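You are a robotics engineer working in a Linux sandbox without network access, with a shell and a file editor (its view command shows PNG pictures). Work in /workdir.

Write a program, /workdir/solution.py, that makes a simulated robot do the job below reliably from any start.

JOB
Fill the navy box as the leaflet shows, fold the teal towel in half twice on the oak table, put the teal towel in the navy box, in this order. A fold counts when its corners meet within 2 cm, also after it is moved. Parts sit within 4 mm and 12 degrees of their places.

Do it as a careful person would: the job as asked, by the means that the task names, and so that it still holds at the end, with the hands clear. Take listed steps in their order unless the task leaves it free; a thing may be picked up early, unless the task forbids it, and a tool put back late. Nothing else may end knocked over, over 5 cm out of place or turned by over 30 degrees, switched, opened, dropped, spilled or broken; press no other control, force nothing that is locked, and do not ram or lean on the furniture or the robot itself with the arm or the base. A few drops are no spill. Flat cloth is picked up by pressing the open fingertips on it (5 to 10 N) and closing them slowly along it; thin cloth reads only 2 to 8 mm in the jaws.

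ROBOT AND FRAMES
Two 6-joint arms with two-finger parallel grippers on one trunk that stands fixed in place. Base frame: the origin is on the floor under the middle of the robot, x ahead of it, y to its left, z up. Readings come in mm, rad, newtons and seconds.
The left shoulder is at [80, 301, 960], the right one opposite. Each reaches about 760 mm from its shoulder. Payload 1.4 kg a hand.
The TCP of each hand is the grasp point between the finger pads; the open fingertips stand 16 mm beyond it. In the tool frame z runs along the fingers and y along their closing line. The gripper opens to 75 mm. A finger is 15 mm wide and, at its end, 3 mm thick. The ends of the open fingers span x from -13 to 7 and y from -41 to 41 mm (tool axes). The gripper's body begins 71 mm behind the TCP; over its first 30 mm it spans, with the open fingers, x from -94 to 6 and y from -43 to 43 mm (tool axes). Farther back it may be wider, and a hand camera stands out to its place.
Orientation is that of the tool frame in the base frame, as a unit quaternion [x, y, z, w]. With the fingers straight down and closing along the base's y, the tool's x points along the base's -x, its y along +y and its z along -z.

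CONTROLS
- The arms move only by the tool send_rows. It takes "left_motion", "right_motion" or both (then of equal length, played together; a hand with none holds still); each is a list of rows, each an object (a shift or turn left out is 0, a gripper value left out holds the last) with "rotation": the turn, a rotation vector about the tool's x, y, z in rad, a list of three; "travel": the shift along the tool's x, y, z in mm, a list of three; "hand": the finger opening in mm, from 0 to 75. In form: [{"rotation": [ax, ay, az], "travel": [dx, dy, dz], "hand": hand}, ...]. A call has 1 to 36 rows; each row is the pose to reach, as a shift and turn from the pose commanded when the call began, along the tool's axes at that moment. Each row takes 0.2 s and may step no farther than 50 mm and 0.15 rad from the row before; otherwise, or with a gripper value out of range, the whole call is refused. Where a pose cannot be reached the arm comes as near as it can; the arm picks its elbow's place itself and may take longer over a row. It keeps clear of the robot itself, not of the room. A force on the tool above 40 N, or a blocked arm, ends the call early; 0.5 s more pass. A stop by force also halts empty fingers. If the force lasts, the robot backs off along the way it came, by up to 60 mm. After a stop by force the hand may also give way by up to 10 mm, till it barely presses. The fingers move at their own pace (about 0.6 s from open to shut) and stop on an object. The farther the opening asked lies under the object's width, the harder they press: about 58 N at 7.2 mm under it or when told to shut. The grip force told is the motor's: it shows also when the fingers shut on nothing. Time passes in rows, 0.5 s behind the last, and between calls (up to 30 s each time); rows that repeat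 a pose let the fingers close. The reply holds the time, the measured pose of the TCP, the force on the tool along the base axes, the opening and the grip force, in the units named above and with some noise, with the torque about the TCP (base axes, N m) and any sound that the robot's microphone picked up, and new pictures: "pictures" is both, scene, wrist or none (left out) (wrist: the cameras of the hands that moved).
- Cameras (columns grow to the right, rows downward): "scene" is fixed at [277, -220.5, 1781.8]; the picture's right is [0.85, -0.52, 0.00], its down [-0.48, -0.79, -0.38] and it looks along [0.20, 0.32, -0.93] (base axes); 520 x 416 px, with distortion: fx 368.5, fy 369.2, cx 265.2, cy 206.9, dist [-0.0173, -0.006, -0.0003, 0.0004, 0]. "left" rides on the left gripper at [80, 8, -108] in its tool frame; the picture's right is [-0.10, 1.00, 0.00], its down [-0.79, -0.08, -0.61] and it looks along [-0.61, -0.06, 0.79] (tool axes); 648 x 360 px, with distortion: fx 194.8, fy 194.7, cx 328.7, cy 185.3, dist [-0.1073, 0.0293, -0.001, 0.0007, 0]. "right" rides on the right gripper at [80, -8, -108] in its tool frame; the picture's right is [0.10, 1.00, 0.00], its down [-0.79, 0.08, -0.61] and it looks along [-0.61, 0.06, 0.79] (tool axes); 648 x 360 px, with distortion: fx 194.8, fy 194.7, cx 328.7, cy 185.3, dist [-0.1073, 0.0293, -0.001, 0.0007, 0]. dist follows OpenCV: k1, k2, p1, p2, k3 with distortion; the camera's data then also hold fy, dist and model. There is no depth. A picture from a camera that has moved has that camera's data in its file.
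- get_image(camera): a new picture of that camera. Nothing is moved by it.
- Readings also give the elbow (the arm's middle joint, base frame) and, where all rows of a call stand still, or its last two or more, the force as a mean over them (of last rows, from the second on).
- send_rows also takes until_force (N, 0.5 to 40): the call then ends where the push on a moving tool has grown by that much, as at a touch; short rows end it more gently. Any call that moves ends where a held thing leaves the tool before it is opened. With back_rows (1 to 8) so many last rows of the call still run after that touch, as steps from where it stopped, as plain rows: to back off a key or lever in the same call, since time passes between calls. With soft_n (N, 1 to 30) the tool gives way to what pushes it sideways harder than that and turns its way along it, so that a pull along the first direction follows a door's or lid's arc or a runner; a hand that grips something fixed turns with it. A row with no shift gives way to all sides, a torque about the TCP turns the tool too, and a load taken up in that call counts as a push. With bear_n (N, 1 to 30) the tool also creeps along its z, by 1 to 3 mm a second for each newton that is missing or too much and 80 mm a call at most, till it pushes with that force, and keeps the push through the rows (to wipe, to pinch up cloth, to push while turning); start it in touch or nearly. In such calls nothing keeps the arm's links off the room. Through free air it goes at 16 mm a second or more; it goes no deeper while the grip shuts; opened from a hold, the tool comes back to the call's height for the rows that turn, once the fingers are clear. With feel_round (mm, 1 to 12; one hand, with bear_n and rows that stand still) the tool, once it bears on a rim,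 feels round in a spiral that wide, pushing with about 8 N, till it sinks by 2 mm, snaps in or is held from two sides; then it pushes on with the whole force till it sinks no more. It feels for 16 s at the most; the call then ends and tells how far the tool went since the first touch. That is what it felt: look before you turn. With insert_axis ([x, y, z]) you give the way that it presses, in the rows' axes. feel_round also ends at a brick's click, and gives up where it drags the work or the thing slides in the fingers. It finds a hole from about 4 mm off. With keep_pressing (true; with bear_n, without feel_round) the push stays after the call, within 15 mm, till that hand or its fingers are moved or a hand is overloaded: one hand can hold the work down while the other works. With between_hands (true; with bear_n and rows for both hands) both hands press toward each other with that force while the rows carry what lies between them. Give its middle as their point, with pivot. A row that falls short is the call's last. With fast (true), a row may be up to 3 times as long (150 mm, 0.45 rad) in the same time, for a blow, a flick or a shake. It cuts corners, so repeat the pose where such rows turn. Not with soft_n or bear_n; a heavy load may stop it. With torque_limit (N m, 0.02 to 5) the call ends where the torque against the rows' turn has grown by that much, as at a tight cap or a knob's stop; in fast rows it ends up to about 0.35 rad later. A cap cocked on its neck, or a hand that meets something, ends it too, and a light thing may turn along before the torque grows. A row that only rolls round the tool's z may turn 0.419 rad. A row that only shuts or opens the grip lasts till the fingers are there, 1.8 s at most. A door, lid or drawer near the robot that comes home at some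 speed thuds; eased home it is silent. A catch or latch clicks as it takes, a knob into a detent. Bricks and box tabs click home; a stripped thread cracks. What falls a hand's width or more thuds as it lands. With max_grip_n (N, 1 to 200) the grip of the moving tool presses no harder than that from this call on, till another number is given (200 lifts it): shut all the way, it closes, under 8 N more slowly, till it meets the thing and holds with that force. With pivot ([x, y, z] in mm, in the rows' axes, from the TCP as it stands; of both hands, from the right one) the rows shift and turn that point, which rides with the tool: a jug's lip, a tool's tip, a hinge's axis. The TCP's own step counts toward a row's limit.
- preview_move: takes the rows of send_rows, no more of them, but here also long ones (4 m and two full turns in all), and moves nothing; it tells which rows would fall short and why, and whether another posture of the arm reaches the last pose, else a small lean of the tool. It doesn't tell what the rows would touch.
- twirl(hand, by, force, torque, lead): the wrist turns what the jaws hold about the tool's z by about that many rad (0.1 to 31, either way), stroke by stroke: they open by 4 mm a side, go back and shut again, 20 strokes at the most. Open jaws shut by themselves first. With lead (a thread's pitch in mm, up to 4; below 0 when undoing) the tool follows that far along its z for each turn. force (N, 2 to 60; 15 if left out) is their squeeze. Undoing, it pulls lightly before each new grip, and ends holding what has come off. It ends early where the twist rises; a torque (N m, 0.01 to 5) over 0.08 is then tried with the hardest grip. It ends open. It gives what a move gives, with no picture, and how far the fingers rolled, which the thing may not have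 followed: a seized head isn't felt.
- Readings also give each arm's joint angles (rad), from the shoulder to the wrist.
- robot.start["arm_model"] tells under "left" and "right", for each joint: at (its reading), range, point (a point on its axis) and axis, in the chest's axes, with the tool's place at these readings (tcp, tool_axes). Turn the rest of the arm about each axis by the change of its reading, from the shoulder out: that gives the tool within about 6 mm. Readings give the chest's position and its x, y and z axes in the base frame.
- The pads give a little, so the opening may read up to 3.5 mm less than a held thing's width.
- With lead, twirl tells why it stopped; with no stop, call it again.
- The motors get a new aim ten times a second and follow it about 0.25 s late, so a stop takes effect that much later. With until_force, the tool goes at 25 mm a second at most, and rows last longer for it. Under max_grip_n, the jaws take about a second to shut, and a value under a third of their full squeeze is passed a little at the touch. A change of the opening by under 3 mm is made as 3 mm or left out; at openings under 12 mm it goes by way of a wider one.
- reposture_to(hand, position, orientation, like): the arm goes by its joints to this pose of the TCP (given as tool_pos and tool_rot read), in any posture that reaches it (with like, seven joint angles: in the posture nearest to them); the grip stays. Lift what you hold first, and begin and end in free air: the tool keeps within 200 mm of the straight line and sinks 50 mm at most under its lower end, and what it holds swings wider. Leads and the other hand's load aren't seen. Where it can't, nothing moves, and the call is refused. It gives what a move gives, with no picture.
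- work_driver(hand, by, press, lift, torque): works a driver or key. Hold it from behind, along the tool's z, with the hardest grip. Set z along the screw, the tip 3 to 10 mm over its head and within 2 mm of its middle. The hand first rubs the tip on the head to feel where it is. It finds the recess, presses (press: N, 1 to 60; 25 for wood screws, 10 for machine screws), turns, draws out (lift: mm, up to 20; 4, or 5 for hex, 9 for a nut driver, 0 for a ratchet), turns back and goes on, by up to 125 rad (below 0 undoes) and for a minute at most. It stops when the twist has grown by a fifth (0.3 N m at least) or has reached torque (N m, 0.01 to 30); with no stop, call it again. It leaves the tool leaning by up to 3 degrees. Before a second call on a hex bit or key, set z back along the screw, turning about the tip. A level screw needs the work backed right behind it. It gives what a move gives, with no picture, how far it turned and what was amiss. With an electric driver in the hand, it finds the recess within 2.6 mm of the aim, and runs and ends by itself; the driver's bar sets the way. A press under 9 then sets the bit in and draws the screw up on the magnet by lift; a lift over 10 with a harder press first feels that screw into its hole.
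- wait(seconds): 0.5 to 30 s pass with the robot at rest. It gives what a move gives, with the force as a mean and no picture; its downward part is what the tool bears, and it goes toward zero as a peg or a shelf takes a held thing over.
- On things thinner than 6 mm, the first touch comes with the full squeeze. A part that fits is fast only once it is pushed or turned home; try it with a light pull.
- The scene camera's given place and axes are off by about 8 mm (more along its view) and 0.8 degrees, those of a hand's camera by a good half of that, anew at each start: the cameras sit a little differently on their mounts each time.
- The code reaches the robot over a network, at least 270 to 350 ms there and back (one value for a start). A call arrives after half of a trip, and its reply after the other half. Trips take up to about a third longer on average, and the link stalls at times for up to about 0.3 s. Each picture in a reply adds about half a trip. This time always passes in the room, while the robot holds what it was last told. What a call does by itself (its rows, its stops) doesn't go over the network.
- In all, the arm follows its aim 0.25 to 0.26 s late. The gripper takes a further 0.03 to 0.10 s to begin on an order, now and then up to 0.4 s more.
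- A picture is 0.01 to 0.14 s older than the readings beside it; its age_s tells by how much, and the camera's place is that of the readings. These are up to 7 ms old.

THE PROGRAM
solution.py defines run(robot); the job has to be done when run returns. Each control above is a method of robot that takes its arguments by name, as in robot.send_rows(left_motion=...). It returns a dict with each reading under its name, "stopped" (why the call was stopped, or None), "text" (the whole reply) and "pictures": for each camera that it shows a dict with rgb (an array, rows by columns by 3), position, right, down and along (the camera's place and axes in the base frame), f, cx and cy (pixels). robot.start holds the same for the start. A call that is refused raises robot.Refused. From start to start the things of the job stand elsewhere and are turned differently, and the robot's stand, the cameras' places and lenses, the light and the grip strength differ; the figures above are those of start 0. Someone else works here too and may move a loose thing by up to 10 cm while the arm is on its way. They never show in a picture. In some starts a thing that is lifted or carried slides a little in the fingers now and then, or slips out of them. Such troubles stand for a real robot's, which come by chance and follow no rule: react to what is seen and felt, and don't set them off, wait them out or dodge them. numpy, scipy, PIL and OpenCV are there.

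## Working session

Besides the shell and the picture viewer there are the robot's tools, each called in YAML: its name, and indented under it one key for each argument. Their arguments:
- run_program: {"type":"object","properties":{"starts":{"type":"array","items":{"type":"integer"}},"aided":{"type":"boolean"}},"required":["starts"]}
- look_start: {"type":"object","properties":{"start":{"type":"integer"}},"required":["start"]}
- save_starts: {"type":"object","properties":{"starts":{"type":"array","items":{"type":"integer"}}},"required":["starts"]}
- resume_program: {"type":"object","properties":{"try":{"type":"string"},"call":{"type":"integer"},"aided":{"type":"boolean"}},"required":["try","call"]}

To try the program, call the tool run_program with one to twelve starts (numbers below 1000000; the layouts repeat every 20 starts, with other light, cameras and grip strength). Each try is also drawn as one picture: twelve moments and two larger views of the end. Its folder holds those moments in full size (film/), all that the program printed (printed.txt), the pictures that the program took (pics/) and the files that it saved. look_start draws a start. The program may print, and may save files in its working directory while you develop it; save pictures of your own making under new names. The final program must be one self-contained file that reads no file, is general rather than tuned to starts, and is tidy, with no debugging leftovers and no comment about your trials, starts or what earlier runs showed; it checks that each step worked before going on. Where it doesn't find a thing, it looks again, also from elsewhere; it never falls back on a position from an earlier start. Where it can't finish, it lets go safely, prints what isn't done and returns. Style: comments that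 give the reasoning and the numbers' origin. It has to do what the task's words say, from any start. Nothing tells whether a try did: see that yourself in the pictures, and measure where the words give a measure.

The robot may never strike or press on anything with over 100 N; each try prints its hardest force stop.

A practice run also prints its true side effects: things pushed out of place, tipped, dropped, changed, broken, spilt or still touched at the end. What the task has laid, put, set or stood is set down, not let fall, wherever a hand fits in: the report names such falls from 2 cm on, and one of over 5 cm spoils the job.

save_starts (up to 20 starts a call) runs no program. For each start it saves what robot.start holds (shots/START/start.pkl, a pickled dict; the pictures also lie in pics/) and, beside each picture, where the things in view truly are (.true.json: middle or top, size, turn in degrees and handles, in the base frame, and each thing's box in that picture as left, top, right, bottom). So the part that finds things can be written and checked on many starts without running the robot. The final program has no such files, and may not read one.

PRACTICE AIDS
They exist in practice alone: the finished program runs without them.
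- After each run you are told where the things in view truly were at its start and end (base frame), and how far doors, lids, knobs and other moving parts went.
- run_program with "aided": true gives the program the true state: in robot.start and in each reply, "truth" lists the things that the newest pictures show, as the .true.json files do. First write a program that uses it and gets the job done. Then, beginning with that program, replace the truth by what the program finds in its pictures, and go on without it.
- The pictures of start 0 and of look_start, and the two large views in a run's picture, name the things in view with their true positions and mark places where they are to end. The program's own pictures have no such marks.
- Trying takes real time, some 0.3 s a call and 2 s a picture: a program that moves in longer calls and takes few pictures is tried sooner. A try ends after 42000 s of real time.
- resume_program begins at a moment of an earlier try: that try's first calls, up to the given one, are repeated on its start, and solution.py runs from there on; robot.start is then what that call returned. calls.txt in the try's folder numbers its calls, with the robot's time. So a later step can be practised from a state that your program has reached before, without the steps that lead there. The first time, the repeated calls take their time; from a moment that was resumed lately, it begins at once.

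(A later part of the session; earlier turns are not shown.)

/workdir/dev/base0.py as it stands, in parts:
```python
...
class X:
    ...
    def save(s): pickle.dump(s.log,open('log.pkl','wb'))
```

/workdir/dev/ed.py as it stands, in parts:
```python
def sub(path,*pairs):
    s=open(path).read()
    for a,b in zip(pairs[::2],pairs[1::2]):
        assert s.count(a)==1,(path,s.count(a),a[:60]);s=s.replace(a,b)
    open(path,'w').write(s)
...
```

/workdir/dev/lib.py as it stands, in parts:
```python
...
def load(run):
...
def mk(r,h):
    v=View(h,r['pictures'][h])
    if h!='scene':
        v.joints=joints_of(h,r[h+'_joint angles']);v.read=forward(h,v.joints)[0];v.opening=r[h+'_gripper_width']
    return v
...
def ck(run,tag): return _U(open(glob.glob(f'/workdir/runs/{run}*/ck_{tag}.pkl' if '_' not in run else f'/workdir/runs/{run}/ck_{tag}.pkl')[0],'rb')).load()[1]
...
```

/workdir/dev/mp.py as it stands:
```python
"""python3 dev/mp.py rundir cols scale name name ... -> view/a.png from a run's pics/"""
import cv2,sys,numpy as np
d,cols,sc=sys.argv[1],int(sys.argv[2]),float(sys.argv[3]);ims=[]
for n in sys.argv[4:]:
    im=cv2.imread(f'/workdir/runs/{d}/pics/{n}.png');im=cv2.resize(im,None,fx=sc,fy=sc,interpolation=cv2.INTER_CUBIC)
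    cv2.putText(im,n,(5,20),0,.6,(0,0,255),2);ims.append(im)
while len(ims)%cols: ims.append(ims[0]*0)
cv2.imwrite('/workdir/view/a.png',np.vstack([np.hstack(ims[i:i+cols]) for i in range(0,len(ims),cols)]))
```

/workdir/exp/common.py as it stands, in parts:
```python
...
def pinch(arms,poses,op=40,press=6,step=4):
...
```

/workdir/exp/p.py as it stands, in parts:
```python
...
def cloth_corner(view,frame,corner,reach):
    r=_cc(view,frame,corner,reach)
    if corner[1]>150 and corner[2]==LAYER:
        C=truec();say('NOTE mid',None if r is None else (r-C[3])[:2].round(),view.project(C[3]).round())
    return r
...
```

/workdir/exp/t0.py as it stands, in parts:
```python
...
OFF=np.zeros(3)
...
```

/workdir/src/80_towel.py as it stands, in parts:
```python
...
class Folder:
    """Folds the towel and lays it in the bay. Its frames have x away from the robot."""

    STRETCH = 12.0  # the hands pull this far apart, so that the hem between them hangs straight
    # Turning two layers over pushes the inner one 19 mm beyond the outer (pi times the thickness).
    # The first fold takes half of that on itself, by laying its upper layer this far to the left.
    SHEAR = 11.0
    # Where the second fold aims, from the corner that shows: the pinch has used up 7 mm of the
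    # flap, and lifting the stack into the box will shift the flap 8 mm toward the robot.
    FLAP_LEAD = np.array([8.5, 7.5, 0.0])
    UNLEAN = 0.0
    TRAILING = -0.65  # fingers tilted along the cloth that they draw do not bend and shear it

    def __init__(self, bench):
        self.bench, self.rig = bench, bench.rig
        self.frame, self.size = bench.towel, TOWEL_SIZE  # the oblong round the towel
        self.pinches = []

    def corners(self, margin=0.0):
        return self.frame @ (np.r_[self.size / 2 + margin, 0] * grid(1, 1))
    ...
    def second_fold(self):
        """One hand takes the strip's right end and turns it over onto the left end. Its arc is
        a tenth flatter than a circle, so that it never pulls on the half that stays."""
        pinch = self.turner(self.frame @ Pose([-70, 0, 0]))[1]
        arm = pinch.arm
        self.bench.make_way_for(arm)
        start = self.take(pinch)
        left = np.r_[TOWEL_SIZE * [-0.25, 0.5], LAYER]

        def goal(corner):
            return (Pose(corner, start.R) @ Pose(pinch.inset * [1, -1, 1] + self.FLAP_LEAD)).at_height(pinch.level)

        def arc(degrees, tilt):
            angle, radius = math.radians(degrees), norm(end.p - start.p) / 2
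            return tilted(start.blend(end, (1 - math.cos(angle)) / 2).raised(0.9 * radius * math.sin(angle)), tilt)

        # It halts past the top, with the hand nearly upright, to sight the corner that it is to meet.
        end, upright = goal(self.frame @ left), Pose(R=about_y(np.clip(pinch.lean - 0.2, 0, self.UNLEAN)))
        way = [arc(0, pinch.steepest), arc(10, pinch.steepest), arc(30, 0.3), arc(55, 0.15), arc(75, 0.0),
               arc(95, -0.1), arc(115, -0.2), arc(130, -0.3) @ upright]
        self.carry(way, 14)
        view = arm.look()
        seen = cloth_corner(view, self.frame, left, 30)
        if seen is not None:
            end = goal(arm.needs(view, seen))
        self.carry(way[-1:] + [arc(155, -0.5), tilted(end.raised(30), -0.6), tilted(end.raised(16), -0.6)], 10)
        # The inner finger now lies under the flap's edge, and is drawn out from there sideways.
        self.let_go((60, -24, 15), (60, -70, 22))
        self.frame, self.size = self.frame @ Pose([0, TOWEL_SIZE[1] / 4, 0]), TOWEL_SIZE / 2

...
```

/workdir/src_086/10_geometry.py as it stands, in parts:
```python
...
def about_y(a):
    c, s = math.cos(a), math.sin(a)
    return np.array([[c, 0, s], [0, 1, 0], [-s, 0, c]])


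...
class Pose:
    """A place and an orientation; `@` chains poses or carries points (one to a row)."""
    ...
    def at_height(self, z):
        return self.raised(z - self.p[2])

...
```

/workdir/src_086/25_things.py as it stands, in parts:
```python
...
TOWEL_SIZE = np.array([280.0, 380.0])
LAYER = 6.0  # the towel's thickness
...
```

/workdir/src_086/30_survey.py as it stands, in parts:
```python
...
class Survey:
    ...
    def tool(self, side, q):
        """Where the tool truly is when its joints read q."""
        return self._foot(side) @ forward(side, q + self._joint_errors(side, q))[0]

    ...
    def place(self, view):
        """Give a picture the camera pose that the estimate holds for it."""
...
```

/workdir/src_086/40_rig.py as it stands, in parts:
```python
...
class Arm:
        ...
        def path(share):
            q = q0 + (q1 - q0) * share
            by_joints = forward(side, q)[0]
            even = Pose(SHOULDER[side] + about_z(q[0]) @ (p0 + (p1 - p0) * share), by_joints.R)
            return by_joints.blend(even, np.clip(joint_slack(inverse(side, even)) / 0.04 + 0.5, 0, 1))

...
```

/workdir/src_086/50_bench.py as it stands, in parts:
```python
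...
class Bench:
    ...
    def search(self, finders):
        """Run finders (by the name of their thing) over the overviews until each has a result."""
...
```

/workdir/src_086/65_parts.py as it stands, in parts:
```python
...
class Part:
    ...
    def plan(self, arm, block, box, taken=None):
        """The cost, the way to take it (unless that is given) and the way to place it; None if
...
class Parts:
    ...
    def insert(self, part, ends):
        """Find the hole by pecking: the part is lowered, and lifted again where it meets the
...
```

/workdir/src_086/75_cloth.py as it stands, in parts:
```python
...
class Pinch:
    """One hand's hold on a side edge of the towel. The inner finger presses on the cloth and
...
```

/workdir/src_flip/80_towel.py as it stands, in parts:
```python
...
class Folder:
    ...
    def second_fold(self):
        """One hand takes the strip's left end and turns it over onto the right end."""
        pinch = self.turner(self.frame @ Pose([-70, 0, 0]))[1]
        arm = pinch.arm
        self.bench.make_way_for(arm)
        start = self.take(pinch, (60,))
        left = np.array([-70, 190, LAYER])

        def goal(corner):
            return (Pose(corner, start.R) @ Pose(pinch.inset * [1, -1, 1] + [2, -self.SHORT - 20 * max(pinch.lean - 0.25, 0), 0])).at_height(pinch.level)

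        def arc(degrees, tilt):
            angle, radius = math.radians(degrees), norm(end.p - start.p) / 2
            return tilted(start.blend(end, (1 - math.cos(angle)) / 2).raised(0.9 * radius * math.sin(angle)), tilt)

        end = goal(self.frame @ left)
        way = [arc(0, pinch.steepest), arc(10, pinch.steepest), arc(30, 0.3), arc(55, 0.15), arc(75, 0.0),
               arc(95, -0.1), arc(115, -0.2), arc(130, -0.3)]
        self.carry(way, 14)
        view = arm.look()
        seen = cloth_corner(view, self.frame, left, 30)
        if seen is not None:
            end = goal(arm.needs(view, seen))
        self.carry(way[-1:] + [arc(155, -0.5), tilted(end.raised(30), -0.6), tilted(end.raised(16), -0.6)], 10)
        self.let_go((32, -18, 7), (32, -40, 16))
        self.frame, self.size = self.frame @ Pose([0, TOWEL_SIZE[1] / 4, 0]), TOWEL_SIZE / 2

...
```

View /workdir/view/a.png

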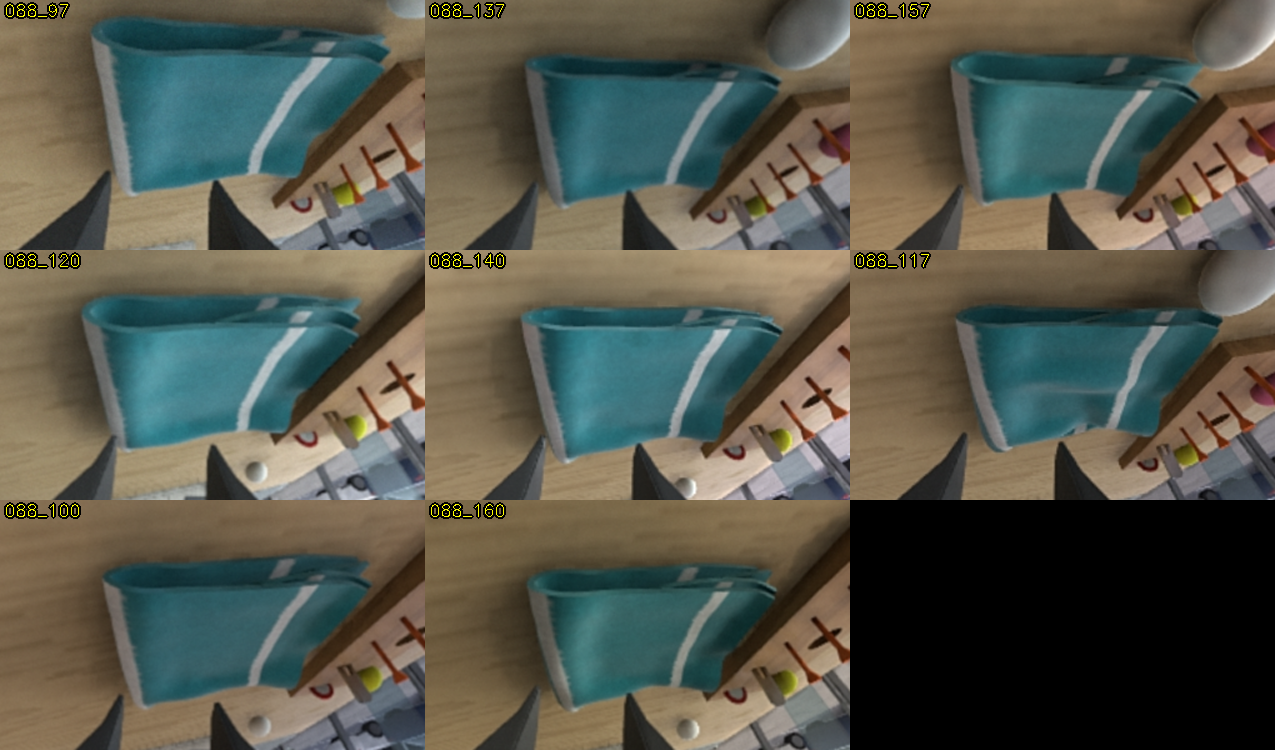

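```bash
cd /workdir && python3 - <<'E'
import sys;sys.path.insert(0,'dev')
from ed import *
sub('src/80_towel.py',"    UNLEAN = 0.0\n","",
"""        # It halts past the top, with the hand nearly upright, to sight the corner that it is to meet.
        end, upright = goal(self.frame @ left), Pose(R=about_y(np.clip(pinch.lean - 0.2, 0, self.UNLEAN)))
""","""        # It halts past the top to sight the corner that it is to meet. The hand keeps its lean
        # throughout, for a change of lean would twist the flap and pucker its far edge.
        end = goal(self.frame @ left)
""","arc(130, -0.3) @ upright]","arc(130, -0.3)]")
E
grep -n "def needs" -B1 -A12 src/40_rig.py; grep -n "def look" -A14 src/40_rig.py; sed -n 1,203p src/30_survey.py | grep -v '^$' | head -190
```

```text
198-
199:    def needs(self, view, seen):
200-        """A point or pose in a picture just taken, as this arm's readings need it."""
201-        return self.pose @ view.tool.inv() @ seen
202-
203-    def look(self):
204-        return self.rig.look(self.side)
205-
206-
207-class Rig:
208-    """The robot, its last reply and what has been learnt about its errors."""
209-
210-    def __init__(self, robot):
211-        self.robot = robot
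203:    def look(self):
204-        return self.rig.look(self.side)
205-
206-
207-class Rig:
208-    """The robot, its last reply and what has been learnt about its errors."""
209-
210-    def __init__(self, robot):
211-        self.robot = robot
212-        self.reply = robot.start
213-        self.survey = Survey()
214-        self.left, self.right = Arm(self, "left"), Arm(self, "right")
215-        self.arms = {"left": self.left, "right": self.right}
216-
217-    def play(self, tracks, **options):
--
250:    def look(self, name):
251-        view = View(name, self.robot.get_image(camera=name)["pictures"][name])
252-        if name != "scene":
253-            view.joints, view.opening = self.arms[name].joints, self.arms[name].opening
254-        return self.survey.place(view)
# ---------------------------------------------------------------- self-calibration
class Landmark:
    """A thing with edges of known size, from which a camera can tell where it is."""
    ON_TABLE = np.array([1e-3, 1e-3, 0.1, 30, 30, 0.1])
    ON_CLOTH = np.array([0.02, 0.02, 0.1, 30, 30, 3])
    def __init__(self, edges, pose, sigma=ON_TABLE):
        self.edges, self.sigma = edges, sigma
        self.guess = self.pose = pose
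    def spot(self, view, reach=0.0, loose=1.0, balls=()):
        """Find its edges within `reach` of where it is thought to be. Gives the camera's pose
        in its frame and the information on that, or None. `loose` widens the doubt about
        the camera's height and tilt; `balls` hide the cups that they lie in."""
        outline, contrast = self.edges(self.pose.inv() @ view.pose.p)
        outline = outline.placed(self.pose)
        start, reaches = view.pose, (3, 2, 1.5)
        if reach:
            start = best_shift(view, outline, contrast, reach, 8 * (loose - 1)).inv() @ view.pose
            reaches = (6, 4, 3, 2, 1.5)
        fit = fit_edges(view, lambda twist: outline.drawn(view, start.nudged(twist)),
                        np.repeat([0.012, 5], 3) * loose, contrast, reaches)
        shown = view.inside(outline.drawn(view, start)[0]) & ~view.behind_hand(outline.points)
        for ball in balls:
            shown &= np.linalg.norm(outline.points - ball, axis=1) > BALL_R + 6
        # A chance fit catches under a quarter of the edges that show.
        if fit.used.sum() < max(36, 0.36 * shown.sum()):
            return None
        # Neighbouring edge points share their errors, so they count for less than their number.
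        return self.pose.inv() @ start.nudged(fit.values), fit.information / 4
def grid(reach, step):
    """Level offsets on a square grid."""
    line = np.arange(-(reach // step), reach // step + 1) * step
    return np.stack(np.meshgrid(line, line, [0.0], indexing="ij"), -1).reshape(-1, 3)
def best_shift(view, outline, contrast, reach, rise):
    """The shift and level turn (a pose) that lays an outline best on the picture's edges."""
    middle = outline.points.mean(0)
    step = max(2.0, reach / 12)
    best = (-1.0, None)
    for lift in np.arange(-(rise // 12), rise // 12 + 1) * 12:
        shifts = grid(reach, step)[:, None] + middle + UP * lift
        for angle in np.arange(-3, 4) * 0.04:
            turned = outline.placed(Pose(-about_z(angle) @ middle, about_z(angle)))
            inner, outer = (view.colours(view.project(turned.points + turned.outward * gap + shifts))
                            for gap in (-step - 0.5, step + 0.5))
            strength, fitting = contrast(inner, outer)
            scores = (np.minimum(strength / (outer.max(-1) + 1), 0.4) * fitting).sum(1)
            if scores.max() > best[0]:
                best = (scores.max(), Pose(shifts[scores.argmax(), 0] - about_z(angle) @ middle,
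                                           about_z(angle)))
    return best[1]
class Survey:
    """Least-squares estimate of how arms and cameras depart from their readings.
    The readings come from the motors, so the true hand is off by degrees. Each arm gets an
    offset for every joint, a sag with the weight on it, a shift and lean of its foot and a
    turn of its camera. All sightings of the box and the block are solved together, which also
    brings the two arms and the scene camera into one frame."""
    ARM_SIGMA = np.r_[np.radians([1, 2, 2, 3, 3, 3]),  # joint offsets
                      np.radians([0.6, 0.6, 0.4]),     # sag of shoulder, elbow and wrist
                      np.radians([0.4, 0.4]), [20, 20, 20],  # the foot's lean and shift
                      np.radians([0.35, 0.35, 0.35])]  # the camera's turn on its mount
    SCENE_SIGMA = np.r_[np.radians([0.6, 0.6, 0.6]), 8, 8, 8]
    PLAY = np.r_[np.radians([0.25, 0.25, 0.25]), 0.8, 0.8, 0.8]  # what no model explains
    def __init__(self):
        self.errors = {"left": np.zeros(17), "right": np.zeros(17), "scene": np.zeros(6)}
        self.mount = {}  # each hand's camera in its tool's frame
        self.sightings = []
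    @staticmethod
    def _sag(q):
        """How much of their full load shoulder, elbow and wrist bear: the links' level reach."""
        fore = q[1] + q[2] - math.pi / 2 - FOREARM_BEND
        hand = math.sin(q[1] + q[2] + q[3])
        return np.array([(math.sin(q[1]) + 0.7 * math.cos(fore) + 0.2 * hand) / 1.9,
                         (math.cos(fore) + 0.3 * hand) / 1.3, hand])
    def _joint_errors(self, side, q):
        errors = self.errors[side][:6].copy()
        errors[1:4] += self.errors[side][6:9] * self._sag(q)
        return errors
    def _foot(self, side):
        errors = self.errors[side]
        lean = turn([errors[9], errors[10], 0])
        return Pose(SHOULDER[side] - lean @ SHOULDER[side] + errors[11:14], lean)
    def tool(self, side, q):
        """Where the tool truly is when its joints read q."""
        return self._foot(side) @ forward(side, q + self._joint_errors(side, q))[0]
    def joints_for(self, side, pose):
        """What the joints must read for the tool to be truly at this pose."""
        q = inverse(side, self._foot(side).inv() @ pose)
        return q - self._joint_errors(side, q - self.errors[side][:6])
    def camera_on_tool(self, view):
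        """A hand's camera in its tool's frame. It is turned about the fingertips, as their
        place in the picture is known from the fingers' own outline."""
        R = turn(self.errors[view.name][14:])
        mount = self.mount.setdefault(view.name, forward(view.name, view.joints)[0].inv() @ view.told)
        return Pose(FINGERTIP - R @ FINGERTIP, R) @ mount
    def place(self, view):
        """Give a picture the camera pose that the estimate holds for it."""
        if view.name == "scene":
            view.pose = view.told.nudged(self.errors["scene"])
        else:
            view.tool = self.tool(view.name, view.joints)
            view.pose = view.tool @ self.camera_on_tool(view)
        return view
    def _slopes(self, view):
        """How the camera turns and shifts with each error of its arm."""
        if view.name == "scene":
            return np.eye(6)
        side, eye = view.name, view.pose.p
        foot = self._foot(side)
        _, points, axes = forward(side, view.joints + self._joint_errors(side, view.joints))
        axes = np.vstack([axes @ foot.R.T, np.eye(3)[:2], view.tool.R.T])
        points = np.vstack([foot @ points, [foot @ SHOULDER[side]] * 2, [view.tool @ FINGERTIP] * 3])
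        turns = np.c_[axes, np.cross(axes, eye - points)]
        return np.vstack([turns[:6], turns[1:4] * self._sag(view.joints)[:, None], turns[6:8],
                          np.eye(6)[3:], turns[8:]]).T
    def _solve(self):
        marks = list({id(mark): mark for _, mark, _, _ in self.sightings}.values())
        at = {"left": 0, "right": 17, "scene": 34}
        at.update({id(mark): 40 + 6 * k for k, mark in enumerate(marks)})
        sigma = np.concatenate([self.ARM_SIGMA, self.ARM_SIGMA, self.SCENE_SIGMA]
                               + [mark.sigma for mark in marks])
        for _ in range(3):
            values = np.concatenate([self.errors[name] for name in ("left", "right", "scene")]
                                    + [mark.guess.twist_to(mark.pose) for mark in marks])
            normal, pull = np.diag(sigma ** -2), -values / sigma ** 2
            for view, mark, seen, information in self.sightings:
                self.place(view)
                eye = mark.pose @ seen
                own = self._slopes(view)
                slopes = np.zeros((6, len(sigma)))
                slopes[:, at[view.name]:at[view.name] + own.shape[1]] = own
                k = at[id(mark)]
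                slopes[:, k:k + 6] = -np.eye(6)
                slopes[3:, k:k + 3] = np.cross(eye.p - mark.pose.p, np.eye(3)).T
                gap = view.pose.twist_to(eye)
                weight = information / (1 + gap @ information @ gap / 60)  # outliers fade
                normal += slopes.T @ weight @ slopes
                pull += slopes.T @ weight @ gap
            change = np.linalg.solve(normal, pull)
            for name, errors in self.errors.items():
                errors += change[at[name]:at[name] + len(errors)]
            for mark in marks:
                mark.pose = mark.pose.nudged(change[at[id(mark)]:at[id(mark)] + 6])
    def learn(self, view, mark, seen, sharp):
        """Take in what Landmark.spot found. The picture's pose is then exact relative to the
        landmark, also where the arm's model is a little off."""
        loose = sharp + np.diag(self.PLAY ** -2)
        self.sightings.append((view, mark, seen, sharp - sharp @ np.linalg.solve(loose, sharp)))
        self._solve()
        self.place(view)
        view.pose = view.pose.nudged(np.linalg.solve(loose, sharp @ view.pose.twist_to(mark.pose @ seen)))
        if view.name != "scene":
            view.tool = view.pose @ self.camera_on_tool(view).inv()
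    def count(self, name):
        """How many sightings a camera has made."""
        return sum(view.name == name for view, *_ in self.sightings)
    def sight_fingers(self, view):
        """How far the camera sits from its told place on the hand, judged by the open fingertips
        in a picture: a list with that shift, or an empty one."""
        told = self.mount[view.name]
        fingers = [finger_outline(view.opening, sign) for sign in (1, -1)]
        both, seen = Outline.joined(fingers), []
        for finger in fingers:
            pixels, normals = finger.drawn(view, told)
            moved = pixels + grid(15, 1.0)[:, None, :2]
            step, fitting = finger_edge(view.colours(moved - normals * 1.2), view.colours(moved + normals * 1.2))
            seen.append(moved[(np.sqrt(step) * fitting).sum(1).argmax()])
        shift = least_squares(lambda by: (view.project(both.points, told.shifted(by))
                                          - np.vstack(seen)).ravel(), np.zeros(3)).x
        fit = fit_edges(view, lambda twist: both.drawn(view, told.nudged(twist)),
                        [0.007] * 3 + [8] * 3, finger_edge, (3, 2, 1.5), np.r_[0, 0, 0, shift])
        if fit.used.reshape(2, -1).sum(1).min() < 13:
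            return []
        return [FINGERTIP - told @ (told.nudged(fit.values).inv() @ FINGERTIP)]
    def shift_camera(self, side, by):
        self.mount[side] = self.mount[side].shifted(by)
        self._solve()
```

```bash
cd /workdir && cat > dev/land.py <<'E'
"""flip landing budget in x"""
from lib import *
import re
R=[]
for d in sorted(sum((glob.glob(f'/workdir/runs/{r}_*') for r in sys.argv[1:]),[])):
    run=d.split('/')[-1];T=open(d+'/out.txt').read()
    m=list(re.finditer(r'\[(\d+) \d+\]  take (.) 2 inset \[ ?(\d+)\. +(\d+)\.\] tip \[ ?(\d+)\. +(\d+).*op (\S+) F \S+ (\S+)/',T))
    if not m: continue
    m=m[-1];n0=int(m[1]);ins=int(m[3]);tipx=int(m[5]);lean=float(m[8])
    top=[int(v) for v in re.search(r'STAGE 1.*3rd\[(-?\d+),(-?\d+)\] top\[(-?\d+),(-?\d+)',T).groups()]
    f=ck(run,'f1' if glob.glob(d+'/ck_f1*') else 't1');S=f.bench.rig.survey;OFF=f.bench.OFF;L=load(run)
    def at(x):
        v=S.place(mk(x[3],'left'));return v,np.array([t for t in x[3]['truth'] if t['name']=='teal towel'][0]['own_corners'])+OFF
    ims=[x for x in L if x[1]=='get_image' and 'left' in x[3]['pictures']]
    v0,C0=at([x for x in ims if x[0]<n0][-1]);v,C=at([x for x in ims if x[0]>n0][0]);v2,C2=at([x for x in ims if x[0]>n0][1])
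    s0=cloth_corner(v0,f.frame,np.r_[f.size*[-.5,-.5],6],30);s=cloth_corner(v,f.frame,np.r_[-70,190,6.],30)
    if s is None or s0 is None: print(run,'none');continue
    tip=v.tool@[6,4,16];X=f.frame.R[:,0]
    row=[lean,(s0-C0[2])@X,(C0[1]-C0[2])@X,tipx-ins,(C[2]-tip)@X+ins,(s-C[3])@X,(C[0]-C[3])@X,(C2[3]-C[3])@X,np.degrees(f.frame.yaw),8.5+(s-C[3]+C[2]-tip)@X+ins,top[2]]
    R.append(row);print(run.ljust(13),' '.join(f'{x:6.1f}' for x in row))
R=np.array(R);print('lean s0err 3rd-top tip-ins held miderr 2nd-bot botmove yaw pred top');print(R.mean(0));print(R.std(0));print(np.corrcoef(R.T)[-1])
print('resid',(R[:,-1]-R[:,-2]).mean(),(R[:,-1]-R[:,-2]).std());np.save('/tmp/R.npy',R)
E
python3 dev/land.py 085 087 088
```

```text
085_start40      0.6   -3.9   -3.8    2.0   30.6   -0.3   -1.9    0.0    0.9   38.8    7.0
085_start41      0.3    6.0   -5.4    4.0   19.6    4.6   -1.6    0.0    2.5   32.7   10.0
085_start42      0.2   -1.4    5.8    5.0   15.4   -0.1    0.6    0.0    3.7   23.8    7.0
085_start53      0.2   -4.5   -2.0    2.0   22.8   -5.1   -2.0   -1.0    0.0   26.2    4.0
085_start56      0.2   -0.7   -2.8    5.0   20.7    1.2   -0.9   -1.0    0.8   30.4    9.0
085_start57      0.6   -2.1   -3.7    1.0   34.9   -3.7    6.1    0.0    1.1   39.7    9.0
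085_start58      0.3   -2.3   -4.8    4.0   22.4   -3.6   -1.9   -0.0    1.0   27.3    4.0
085_start59      0.2    0.6    1.0    6.0    9.0    3.9    1.0    0.0    0.0   21.5    7.0
085_start61      0.2    3.1   -5.0    3.0   16.5    4.0    1.0    0.0    0.0   29.0    4.0
085_start66      0.3   -2.2   -2.6    5.0   20.5   -4.1   -3.6   -1.1    2.5   24.9    5.0
085_start70      0.3   -5.7   -7.8    8.0   21.6    2.6    0.1   -1.0    0.8   32.7    8.0
085_start72      0.2   -5.6   -7.2    4.0   18.8   -4.2   -4.2    0.0   -0.8   23.1    7.0
087_start100     0.7   -3.1   -3.8    4.0   30.9    1.3    0.2    0.0    1.0   40.7    7.0
087_start114     0.2    1.8   -6.6    4.0   18.4    4.2    1.3   -1.1    1.7   31.2   13.0
087_start117     0.6   -4.6   -6.8    5.0   32.7   -1.7    0.1   -1.0    0.8   39.5    1.0
087_start120     0.5   -7.9   -7.7    3.0   25.0   -2.3   -0.8    1.0    1.0   31.2    8.0
087_start134     0.2   -5.9   -7.4    6.0   17.0    1.8    0.4   -1.1    2.0   27.3   16.0
087_start137     0.4   -1.6   -3.6    3.0   23.4   -0.6   -0.4    0.0   -2.4   31.3    8.0
087_start140     0.7   -0.2   -5.2    6.0   29.8   -0.4    0.4   -1.0    3.3   38.0    6.0
087_start157     0.6   -1.9   -5.4    2.0   33.5    0.3    0.4    0.0    2.5   42.3   12.0
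087_start177     0.6   -2.8   -5.3    3.0   30.4   -1.3    0.8    0.0   -1.5   37.6    2.0
087_start197     0.5   -0.6   -3.0    3.0   26.8   -6.8   -4.0    0.0    0.0   28.4    1.0
087_start94      0.2   -5.4   -4.6    3.0   21.5   -2.5   -2.7   -1.0    1.7   27.5   14.0
087_start97      0.7   -2.1   -5.3    2.0   32.7   -0.7   -0.4    0.0    3.3   40.5    1.0
088_start100     0.5   -7.1   -3.0    3.0   36.9   -1.1    1.0    0.0    0.0   44.3    8.0
088_start117     0.6   -0.9   -6.8    5.0   20.1   -1.8   -0.8    0.0    1.0   26.7   -5.0
088_start120     0.6   -7.3   -8.8    3.0   19.9   -3.9   -2.8    0.0    1.0   24.6    7.0
088_start137     0.6   -4.0   -5.0    5.0   23.0   -4.8    2.0    0.0    0.0   26.7    1.0
088_start140     0.6   -3.3   -5.6    2.0   21.8   -3.6    0.3    0.0    1.6   26.7    2.0
088_start157     0.6   -3.4   -2.6    3.0   24.8    5.4    0.3   -0.0    1.7   38.7   17.0
088_start160     0.6   -2.6   -4.0    4.0   25.1    3.6    0.0   -1.0    0.0   37.2    9.0
088_start97      0.6    0.0   -5.0    3.0   17.6   -3.0   -3.0    0.0    0.0   23.1    4.0
lean s0err 3rd-top tip-ins held miderr 2nd-bot botmove yaw pred top
[ 0.43 -2.54 -4.49  3.78 23.87 -0.69 -0.47 -0.29  0.98 31.68  6.66]
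[0.17 2.97 2.72 1.49 6.38 3.19 2.   0.53 1.33 6.5  4.65]
[-0.34 -0.1   0.04  0.01 -0.09  0.53  0.14 -0.23  0.22  0.17  1.  ]
resid -25.02038874819099 7.311557511639274
```

```bash
cd /workdir && python3 - <<'E'
import numpy as np
R=np.load('/tmp/R.npy');A=np.c_[np.ones(len(R)),R[:,[0,1,5]]]
c=np.linalg.lstsq(A,R[:,-1],rcond=None)[0];print(c.round(2),(R[:,-1]-A@c).std())
E
python3 dev/mp.py 086_start74 2 1 380_left 382_left 389_left 395_left 398_right 414_right
```

```text
[ 9.36 -8.53 -0.65  0.94] 3.3327792517956607
```

View /workdir/view/a.png

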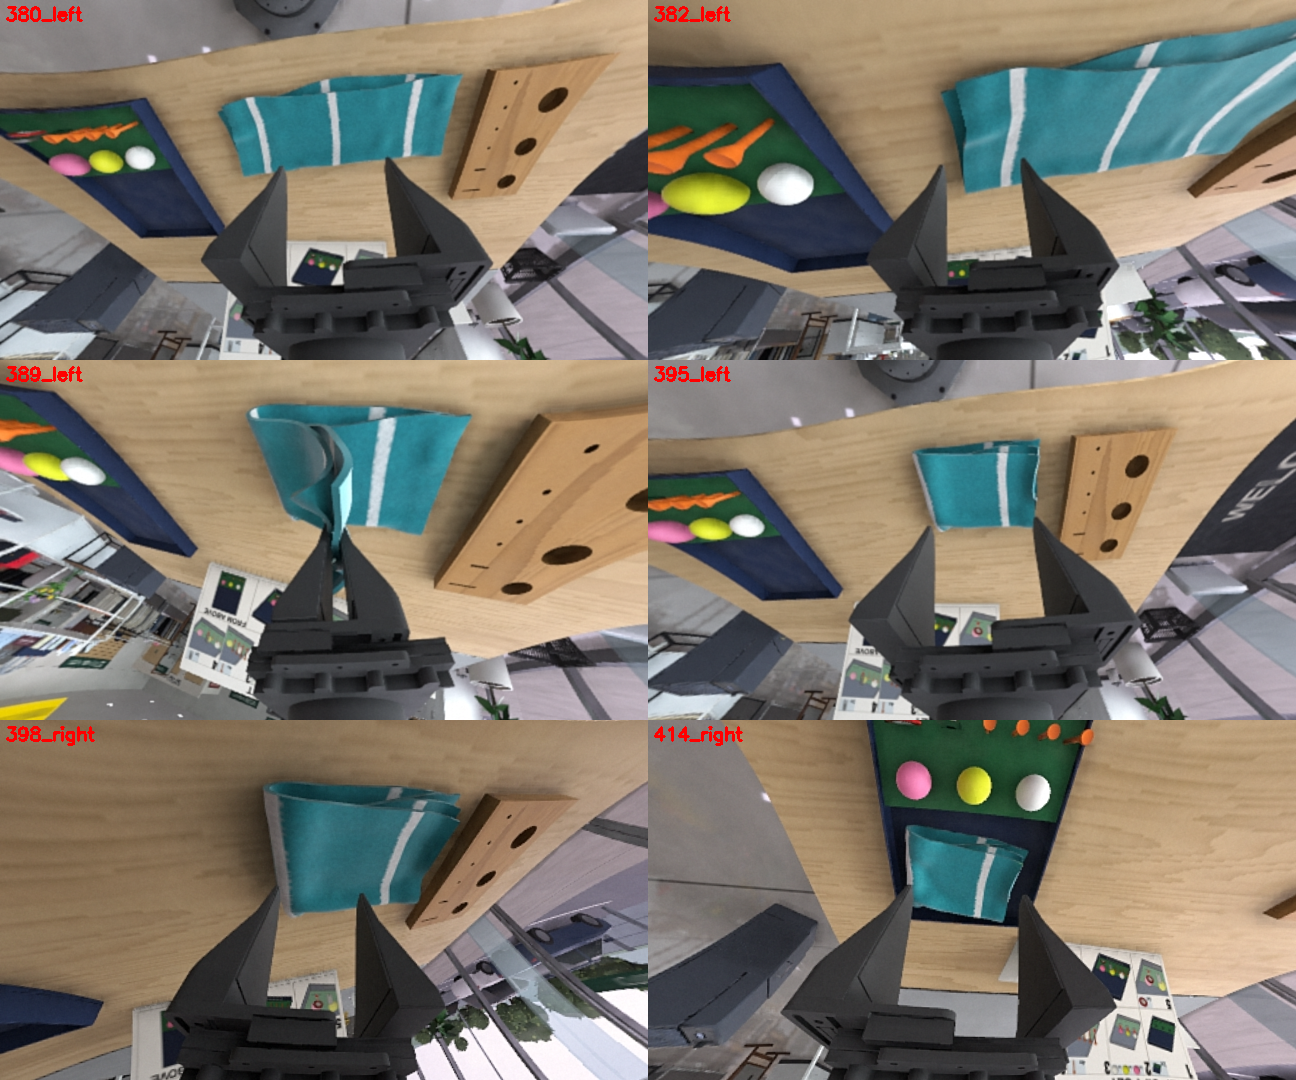

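```bash
cd /workdir && python3 - <<'E'
import sys;sys.path.insert(0,'dev')
from ed import *
sub('src/80_towel.py',"""    # Where the second fold aims, from the corner that shows: the pinch has used up 7 mm of the
    # flap, and lifting the stack into the box will shift the flap 8 mm toward the robot.
    FLAP_LEAD = np.array([8.5, 7.5, 0.0])
""","""    FLAP_SLIP = 7.5    # so much of the second fold's flap slides under the inner finger as it is pinched
    FLAP_DRIFT = 11.5  # a leaning hand shifts the flap toward the robot, by this for each rad
""","""        left = np.r_[TOWEL_SIZE * [-0.25, 0.5], LAYER]

        def goal(corner):
            return (Pose(corner, start.R) @ Pose(pinch.inset * [1, -1, 1] + self.FLAP_LEAD)).at_height(pinch.level)
""","""        left = np.r_[TOWEL_SIZE * [-0.25, 0.5], LAYER]
        # The corners are to meet in the box, so the aim also allows for the hand that lifts the stack.
        lifter = Pinch(self.bench.filler, 1, 4)
        lifter.plan(self.frame @ Pose([-70, 0, 0]))
        lead = [self.FLAP_DRIFT * (pinch.lean + max(lifter.lean, 0)), self.FLAP_SLIP, 0]

        def goal(corner):
            return (Pose(corner, start.R) @ Pose(pinch.inset * [1, -1, 1] + lead)).at_height(pinch.level)
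""")
E
cat src/65_parts.py | grep -v '^$'
```

```text
# ---------------------------------------------------------------- tees, repairer and marker
FLOOR = 6.0  # the height of the holes' floors, alike in the block and in the insert
PART_OPENING = 26.0
TEE_LENGTH = 70.0
class Part:
    """A part with its hole in the block and in the box. A flat one is held by its faces.
    Its key point is its top; that of the marker, a disc, is its middle."""
    def __init__(self, name, stock, slot, length, flat, disc=False):
        self.name, self.stock, self.slot, self.length, self.flat, self.disc = name, stock, slot, length, flat, disc
        self.width = 4.0 if flat else 12.0
        # The pads take the upper 17 mm of a part; that leaves them 5 mm over the insert.
        self.in_hand = np.array([-1.5, 0.0, 21.0 if disc else -1.0])
    def key(self, hole):
        return np.array([hole[0], hole[1], FLOOR + (self.length / 2 if self.disc else self.length)])
    def shows(self, view, box):
        """Whether a picture shows the part's top where it is when the part stands in the box."""
        top = np.r_[self.slot[:2], FLOOR + self.length]
        if not self.flat:
            return tee_head(view, box @ top, 8) is not None
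        # The repairer's faces mirror the insert. Its top edge, like the marker's, is a line that
        # is less green than what lies 7 mm to either side; the part may lean by 6 mm.
        lines = redness(view.colours(view.project(box @ (top + grid(13, 1.0) * [1, 0.5, 0])))).reshape(27, 27)
        ridge = np.median(lines[7:-7] - np.maximum(lines[:-14], lines[14:]), 1)
        return ridge.max() > 0.15
    def ways(self, arm, thing, hole):
        """The headings (in the thing's frame) and leans at which an arm can hold it in a hole."""
        point = thing @ self.key(hole)
        ahead = 0.0 if self.flat else arm.bearing(point) - thing.yaw
        for lean in np.radians([0, -6, 6, -12, 12, -18, 18, 24, 30, 36]):
            for heading in ahead + np.radians([90, -90] if self.flat else [0, 30, -30]):
                pose = holding(point, thing.R @ hand_axes(heading, lean), self.in_hand)
                if min(arm.slack(pose), arm.slack(pose.raised(35))) > REACH_MARGIN:
                    yield heading, lean
    def plan(self, arm, block, box, taken=None):
        """The cost, the way to take it (unless that is given) and the way to place it; None if
        there are none. To stay upright, all but the disc need one and the same lean for both."""
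        takes = [taken] if taken else self.ways(arm, block, self.stock)
        # A flat part turned about is as good, but left as it stood if that costs little.
        options = [((abs(take[1]) + abs(place[1])) / 2 + 0.2 * (self.flat and take[0] != place[0]), take, place)
                   for take, place in itertools.product(takes, self.ways(arm, box, self.slot))
                   if self.disc or take[1] == place[1]]
        return min(options, key=lambda option: option[0], default=(math.inf, None, None))
# The farthest tee goes first: the fingers' slanting backs would meet one that stood beyond.
PARTS = [Part(f"tee {k + 1}", stock, hole, TEE_LENGTH, False)
         for k, (stock, hole) in enumerate(zip(STOCK_TEES[::-1], TEE_HOLES))]
PARTS += [Part("pitch repairer", STOCK_REPAIRER, REPAIRER_SLOT, 72.0, True),
          Part("ball marker", STOCK_MARKER, MARKER_SLOT, 40.0, True, disc=True)]
def tee_head(view, near, reach):
    """The middle of a tee's top face, within reach of a point at its height, or None. Seen from
    above, the head is a disc 12 mm wide that is much redder than what lies round it."""
    spots = near - UP * 2 + grid(reach, 0.5)
    disc, ring = np.vstack([circle(2, 5), circle(4.5, 12)]), circle(8, 16)
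    inner, outer = (redness(view.colours(view.project(spots[:, None] + offsets @ facing(view, near))))
                    for offsets in (disc, ring))
    score = np.minimum(inner, 0.8).mean(1) - np.clip(outer, 0.25, 0.8).mean(1)
    best = (score > score.max() - 0.015) & (np.linalg.norm(spots - spots[score.argmax()], axis=1) < 5)
    return spots[best].mean(0) + UP * 2 if score.max() > 0.18 else None
def tee_tip(view, top, tip):
    """Follow a held tee's shaft over the insert to its end. Gives that pixel, or None."""
    start, end = view.project([top, tip])
    along = unit(end - start) * view.scale(tip)
    side = np.array([-along[1], along[0]])
    # A strip of the picture round the supposed tip, in steps of 0.2 mm, with the shaft lengthwise.
    ahead, aside = np.arange(-26, 32, 0.2), np.arange(-14, 14.1, 0.2)
    strip = view.colours(end + ahead[:, None, None] * along + aside[:, None] * side)
    ground = is_green(strip)
    if ground.mean() < 0.3:
        return None
    red, green, _ = channels(strip)
    # The first measure is zero on the insert, lit or shaded, and in a hole; the second is zero
    # on the tee (its green is 0.6 of its red), so that a lit side does not shift the outline.
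    orange = red - np.median(red[ground] / green[ground]) * green
    cover = 1 - (green - 0.6 * red) / np.median((green - 0.6 * red)[ground])
    # The end has 10 mm of shaft behind it and none ahead of it or beside it.
    behind, front = (ndimage.uniform_filter(orange, (size, 20), origin=(origin, 0), mode="nearest")
                     for size, origin in ((51, 25), (21, -10)))
    beside = np.maximum(np.roll(behind, 28, 1), np.roll(behind, -28, 1))
    score = (behind - front - beside)[60:-25, 28:-28]
    row, column = np.add(np.unravel_index(score.argmax(), score.shape), (60, 28))
    profile = orange[row - 30:row + 20, column - 5:column + 6].mean(1)
    if score.max() < 12 or profile[-1] > profile[:12].mean() / 2:
        return None
    across = np.median(cover[row - 50:row - 10, column - 28:column + 29], 0)
    middle = aside[column - 28:column + 29][across > across.max() / 2].mean()
    last = row - 30 + np.flatnonzero(profile > profile[:12].mean() / 2)[-1]
    return end + ahead[last] * along + middle * side
def tip_in_hand(view, top, tip):
    """A tee swivels on its head between the pads. Gives its tip anew, in the tool's frame."""
    pixel = tee_tip(view, *(view.tool @ [top, tip]))
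    if pixel is None:
        return tip
    ray, head = view.rays(pixel), view.tool @ top - view.pose.p
    beyond = math.sqrt(max(norm(tip - top) ** 2 - norm(np.cross(ray, head)) ** 2, 0))
    return view.tool.inv() @ (view.pose.p + ray * (ray @ head + beyond))
class Parts:
    """Moves the small parts from the block to their holes in the insert."""
    # Where a flat part is tried if it does not go in: across its slot, then also along it.
    NUDGES = [(0, 0), (0, 0), (0.9, 0), (-0.9, 0), (0, 1.5), (0, -1.5), (1.8, 0), (-1.8, 0),
              (0.9, 2), (-0.9, -2), (0.9, -2), (-0.9, 2), (0, 3.5), (0, -3.5), (2.7, 0), (-2.7, 0)]
    def __init__(self, bench):
        self.bench = bench
        self.arm = bench.filler
        self.taken = None  # the way in which the part was taken
    def held(self, part):
        return max(part.width - 4, 1.0) < self.arm.opening < part.width + 2
    def take(self, part):
        """Draw a part from the block. Gives its two ends in the tool's frame, or None."""
        bench, arm = self.bench, self.arm
        def above(block):
            self.taken = part.plan(arm, block, bench.box)[1]
            if self.taken is None:
                raise Trouble(f"the {part.name} stands out of reach")
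            return block @ holding(part.key(part.stock), hand_axes(*self.taken), part.in_hand).raised(32)
        view, here, hover = bench.visit(arm, "block", above, PART_OPENING, SAFE_Z + 10)
        if here is None:
            return None
        R, key = hover.R, part.key(part.stock)
        # A tee leans in its hole, so that its head may be 5 mm off, or far more after a slip.
        # It is sighted until it shows midway between the fingers, which then hide none of it.
        for _ in range(0 if part.flat else 3):
            head = tee_head(view, bench.block @ key, 8)
            head = tee_head(view, bench.block @ key, 22) if head is None else head
            if head is None:
                return None
            key = bench.block.inv() @ head
            if abs((view.tool.inv() @ head)[1]) < 4:
                break
            arm.move(holding(here @ key, R, part.in_hand).raised(32), 8)
            view, seen = bench.watch(arm, "block")
            here = seen or here
        grasp = holding(here @ key, R, part.in_hand)
        if arm.approach(grasp, 8):
            # A leaning tee jams if it is pushed farther over, so it is righted as it is drawn.
            righting = here.R @ (part.key(part.stock) - key) * 0.7
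            ends = arm.pose.inv() @ np.array([here @ key, here @ [*part.stock[:2], FLOOR] - righting])
            ends[:, 1] = 0  # the pads bring it into their middle plane
            arm.grip(0, max_grip_n=200)
            if self.held(part) and self.draw_out(grasp.shifted(righting)) and self.held(part):
                return ends
            if self.held(part):
                arm.move(grasp, 3)
        arm.grip(PART_OPENING)
        arm.move(grasp.raised(35), 12)
        return None
    def draw_out(self, grasp):
        """Tells whether the part came free. If it jams, the arm sags under the block's 5 N."""
        arm = self.arm
        for height, speed in ((2, 4), (18, 5), (35, 10)):
            pose = grasp.raised(height)
            if not arm.move(pose, speed) or arm.force[2] < -2.2 and arm.pose.p[2] < pose.p[2] - 6:
                return False
        return True
    def insert(self, part, ends):
        """Find the hole by pecking: the part is lowered, and lifted again where it meets the
        insert, so that it is never dragged. Tells whether it went home."""
        bench, arm = self.bench, self.arm
        top, tip = ends
        def above(box):
            way = part.plan(arm, bench.block, box, self.taken)[2]
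            if way is None:
                raise Trouble("the box stands out of reach")
            R = hand_axes(*way)
            return holding(box @ part.slot, box.R @ R, lowest(R)).raised(16)
        def lowest(R):
            return top - R.T @ UP * part.length / 2 if part.disc else tip
        view, here, hover = bench.visit(arm, "box", above, 0, TABLE_Z + 100 + part.length)
        if here is None:
            return False
        R = hover.R
        tip = lowest(R) if part.flat else tip_in_hand(view, top, tip)
        length = norm(tip - top)
        offset = np.zeros(3)  # where the hand lands, less where it is sent
        for across, along in self.NUDGES:
            if not self.held(part):
                return False
            askew = np.cross(R @ unit(tip - top), -UP)
            if not part.flat and norm(askew) > 0.025:
                R = arm.eased(holding(bench.box @ part.slot, turn(askew) @ R, tip), tip).R
            nudge = np.array([across, along, 0]) * (1 if part.flat else 0.6)
            entry = holding(bench.box @ (part.slot + nudge) - offset, R, tip)
            if self.peck(entry, tip):
                return True
            view, here = bench.watch(arm, "box")
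            if here is None:
                return False
            end = view.tool @ tip
            if end[2] < TABLE_Z + INSERT_TOP - 6:
                end = bench.box @ part.slot  # it has found the hole, but binds in it
            else:
                # It stands on the insert, so the picture tells exactly where a tee's end is.
                landed = (end - entry @ tip) * [1, 1, 0]
                offset = landed if norm(landed - offset) < 5 else offset
                pixel = None if part.flat else tee_tip(view, *(view.tool @ [top, tip]))
                end = end if pixel is None else view.on_level(pixel, TABLE_Z + INSERT_TOP)
            shown = view.tool.inv() @ np.r_[end[:2], TABLE_Z + INSERT_TOP] - top
            tip = top + unit(shown) * max(norm(shown), length - 2)
        return False
    def peck(self, entry, tip):
        """Lower a part's tip through the entry, as long as it goes freely. Tells whether it is home.
        Friction and play leave the hand a millimetre or two off, according to the way each joint
        last moved. So every joint backs off first, and comes in the way that it will go down:
        then each peck lands off by the same amount, which can be allowed for."""
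        arm = self.arm
        high, low, deep = (arm.row(entry.raised(height)) for height in (14, 4, -5))
        back = low - np.where(deep >= high, 1, -1) * np.maximum(np.abs(low - high), 0.014)
        lift = arm.row(arm.pose.raised(max(0, (entry.raised(10) @ tip - arm.pose @ tip)[2])))
        rows = arm.line(arm.wanted, lift, 8) + [back, back] + arm.line(back, low, 6) + [low]
        arm.play(rows + arm.line(low, deep, 3))
        # It goes on in stages, as the wrist would buckle under a part that stands on the rim.
        for depth, force, further in ((5, 4.5, 11), (11, 6.5, INSERT_TOP - FLOOR)):
            if (entry @ tip - arm.pose @ tip)[2] < depth - 2.5 or arm.force[2] > force:
                return False
            arm.move(entry.raised(-further), 4)
        return (entry @ tip - arm.pose @ tip)[2] > 14
    def in_place(self, part):
        """Whether the part is seen to stand in its hole, from either of two sides."""
        bench, arm = self.bench, self.arm
        for heading in (0.25, -0.25):
            def above(box):
                point = box @ part.slot
                return bench.over(arm, point, 100, box.yaw + heading - arm.bearing(point))
            view, here, _ = bench.visit(arm, "box", above, WIDE_OPEN)
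            if here is not None and part.shows(view, bench.box):
                return True
        return False
    def box(self, part):
        arm, ends = self.arm, None
        for _ in range(6):
            if not self.held(part):
                ends = self.take(part)
            if ends is not None and (self.insert(part, ends) or not self.held(part)):
                arm.grip(PART_OPENING)
                arm.move(arm.pose.raised(35), 14)
                if self.in_place(part):
                    return
        raise Trouble(f"the {part.name} is not in its place")
```

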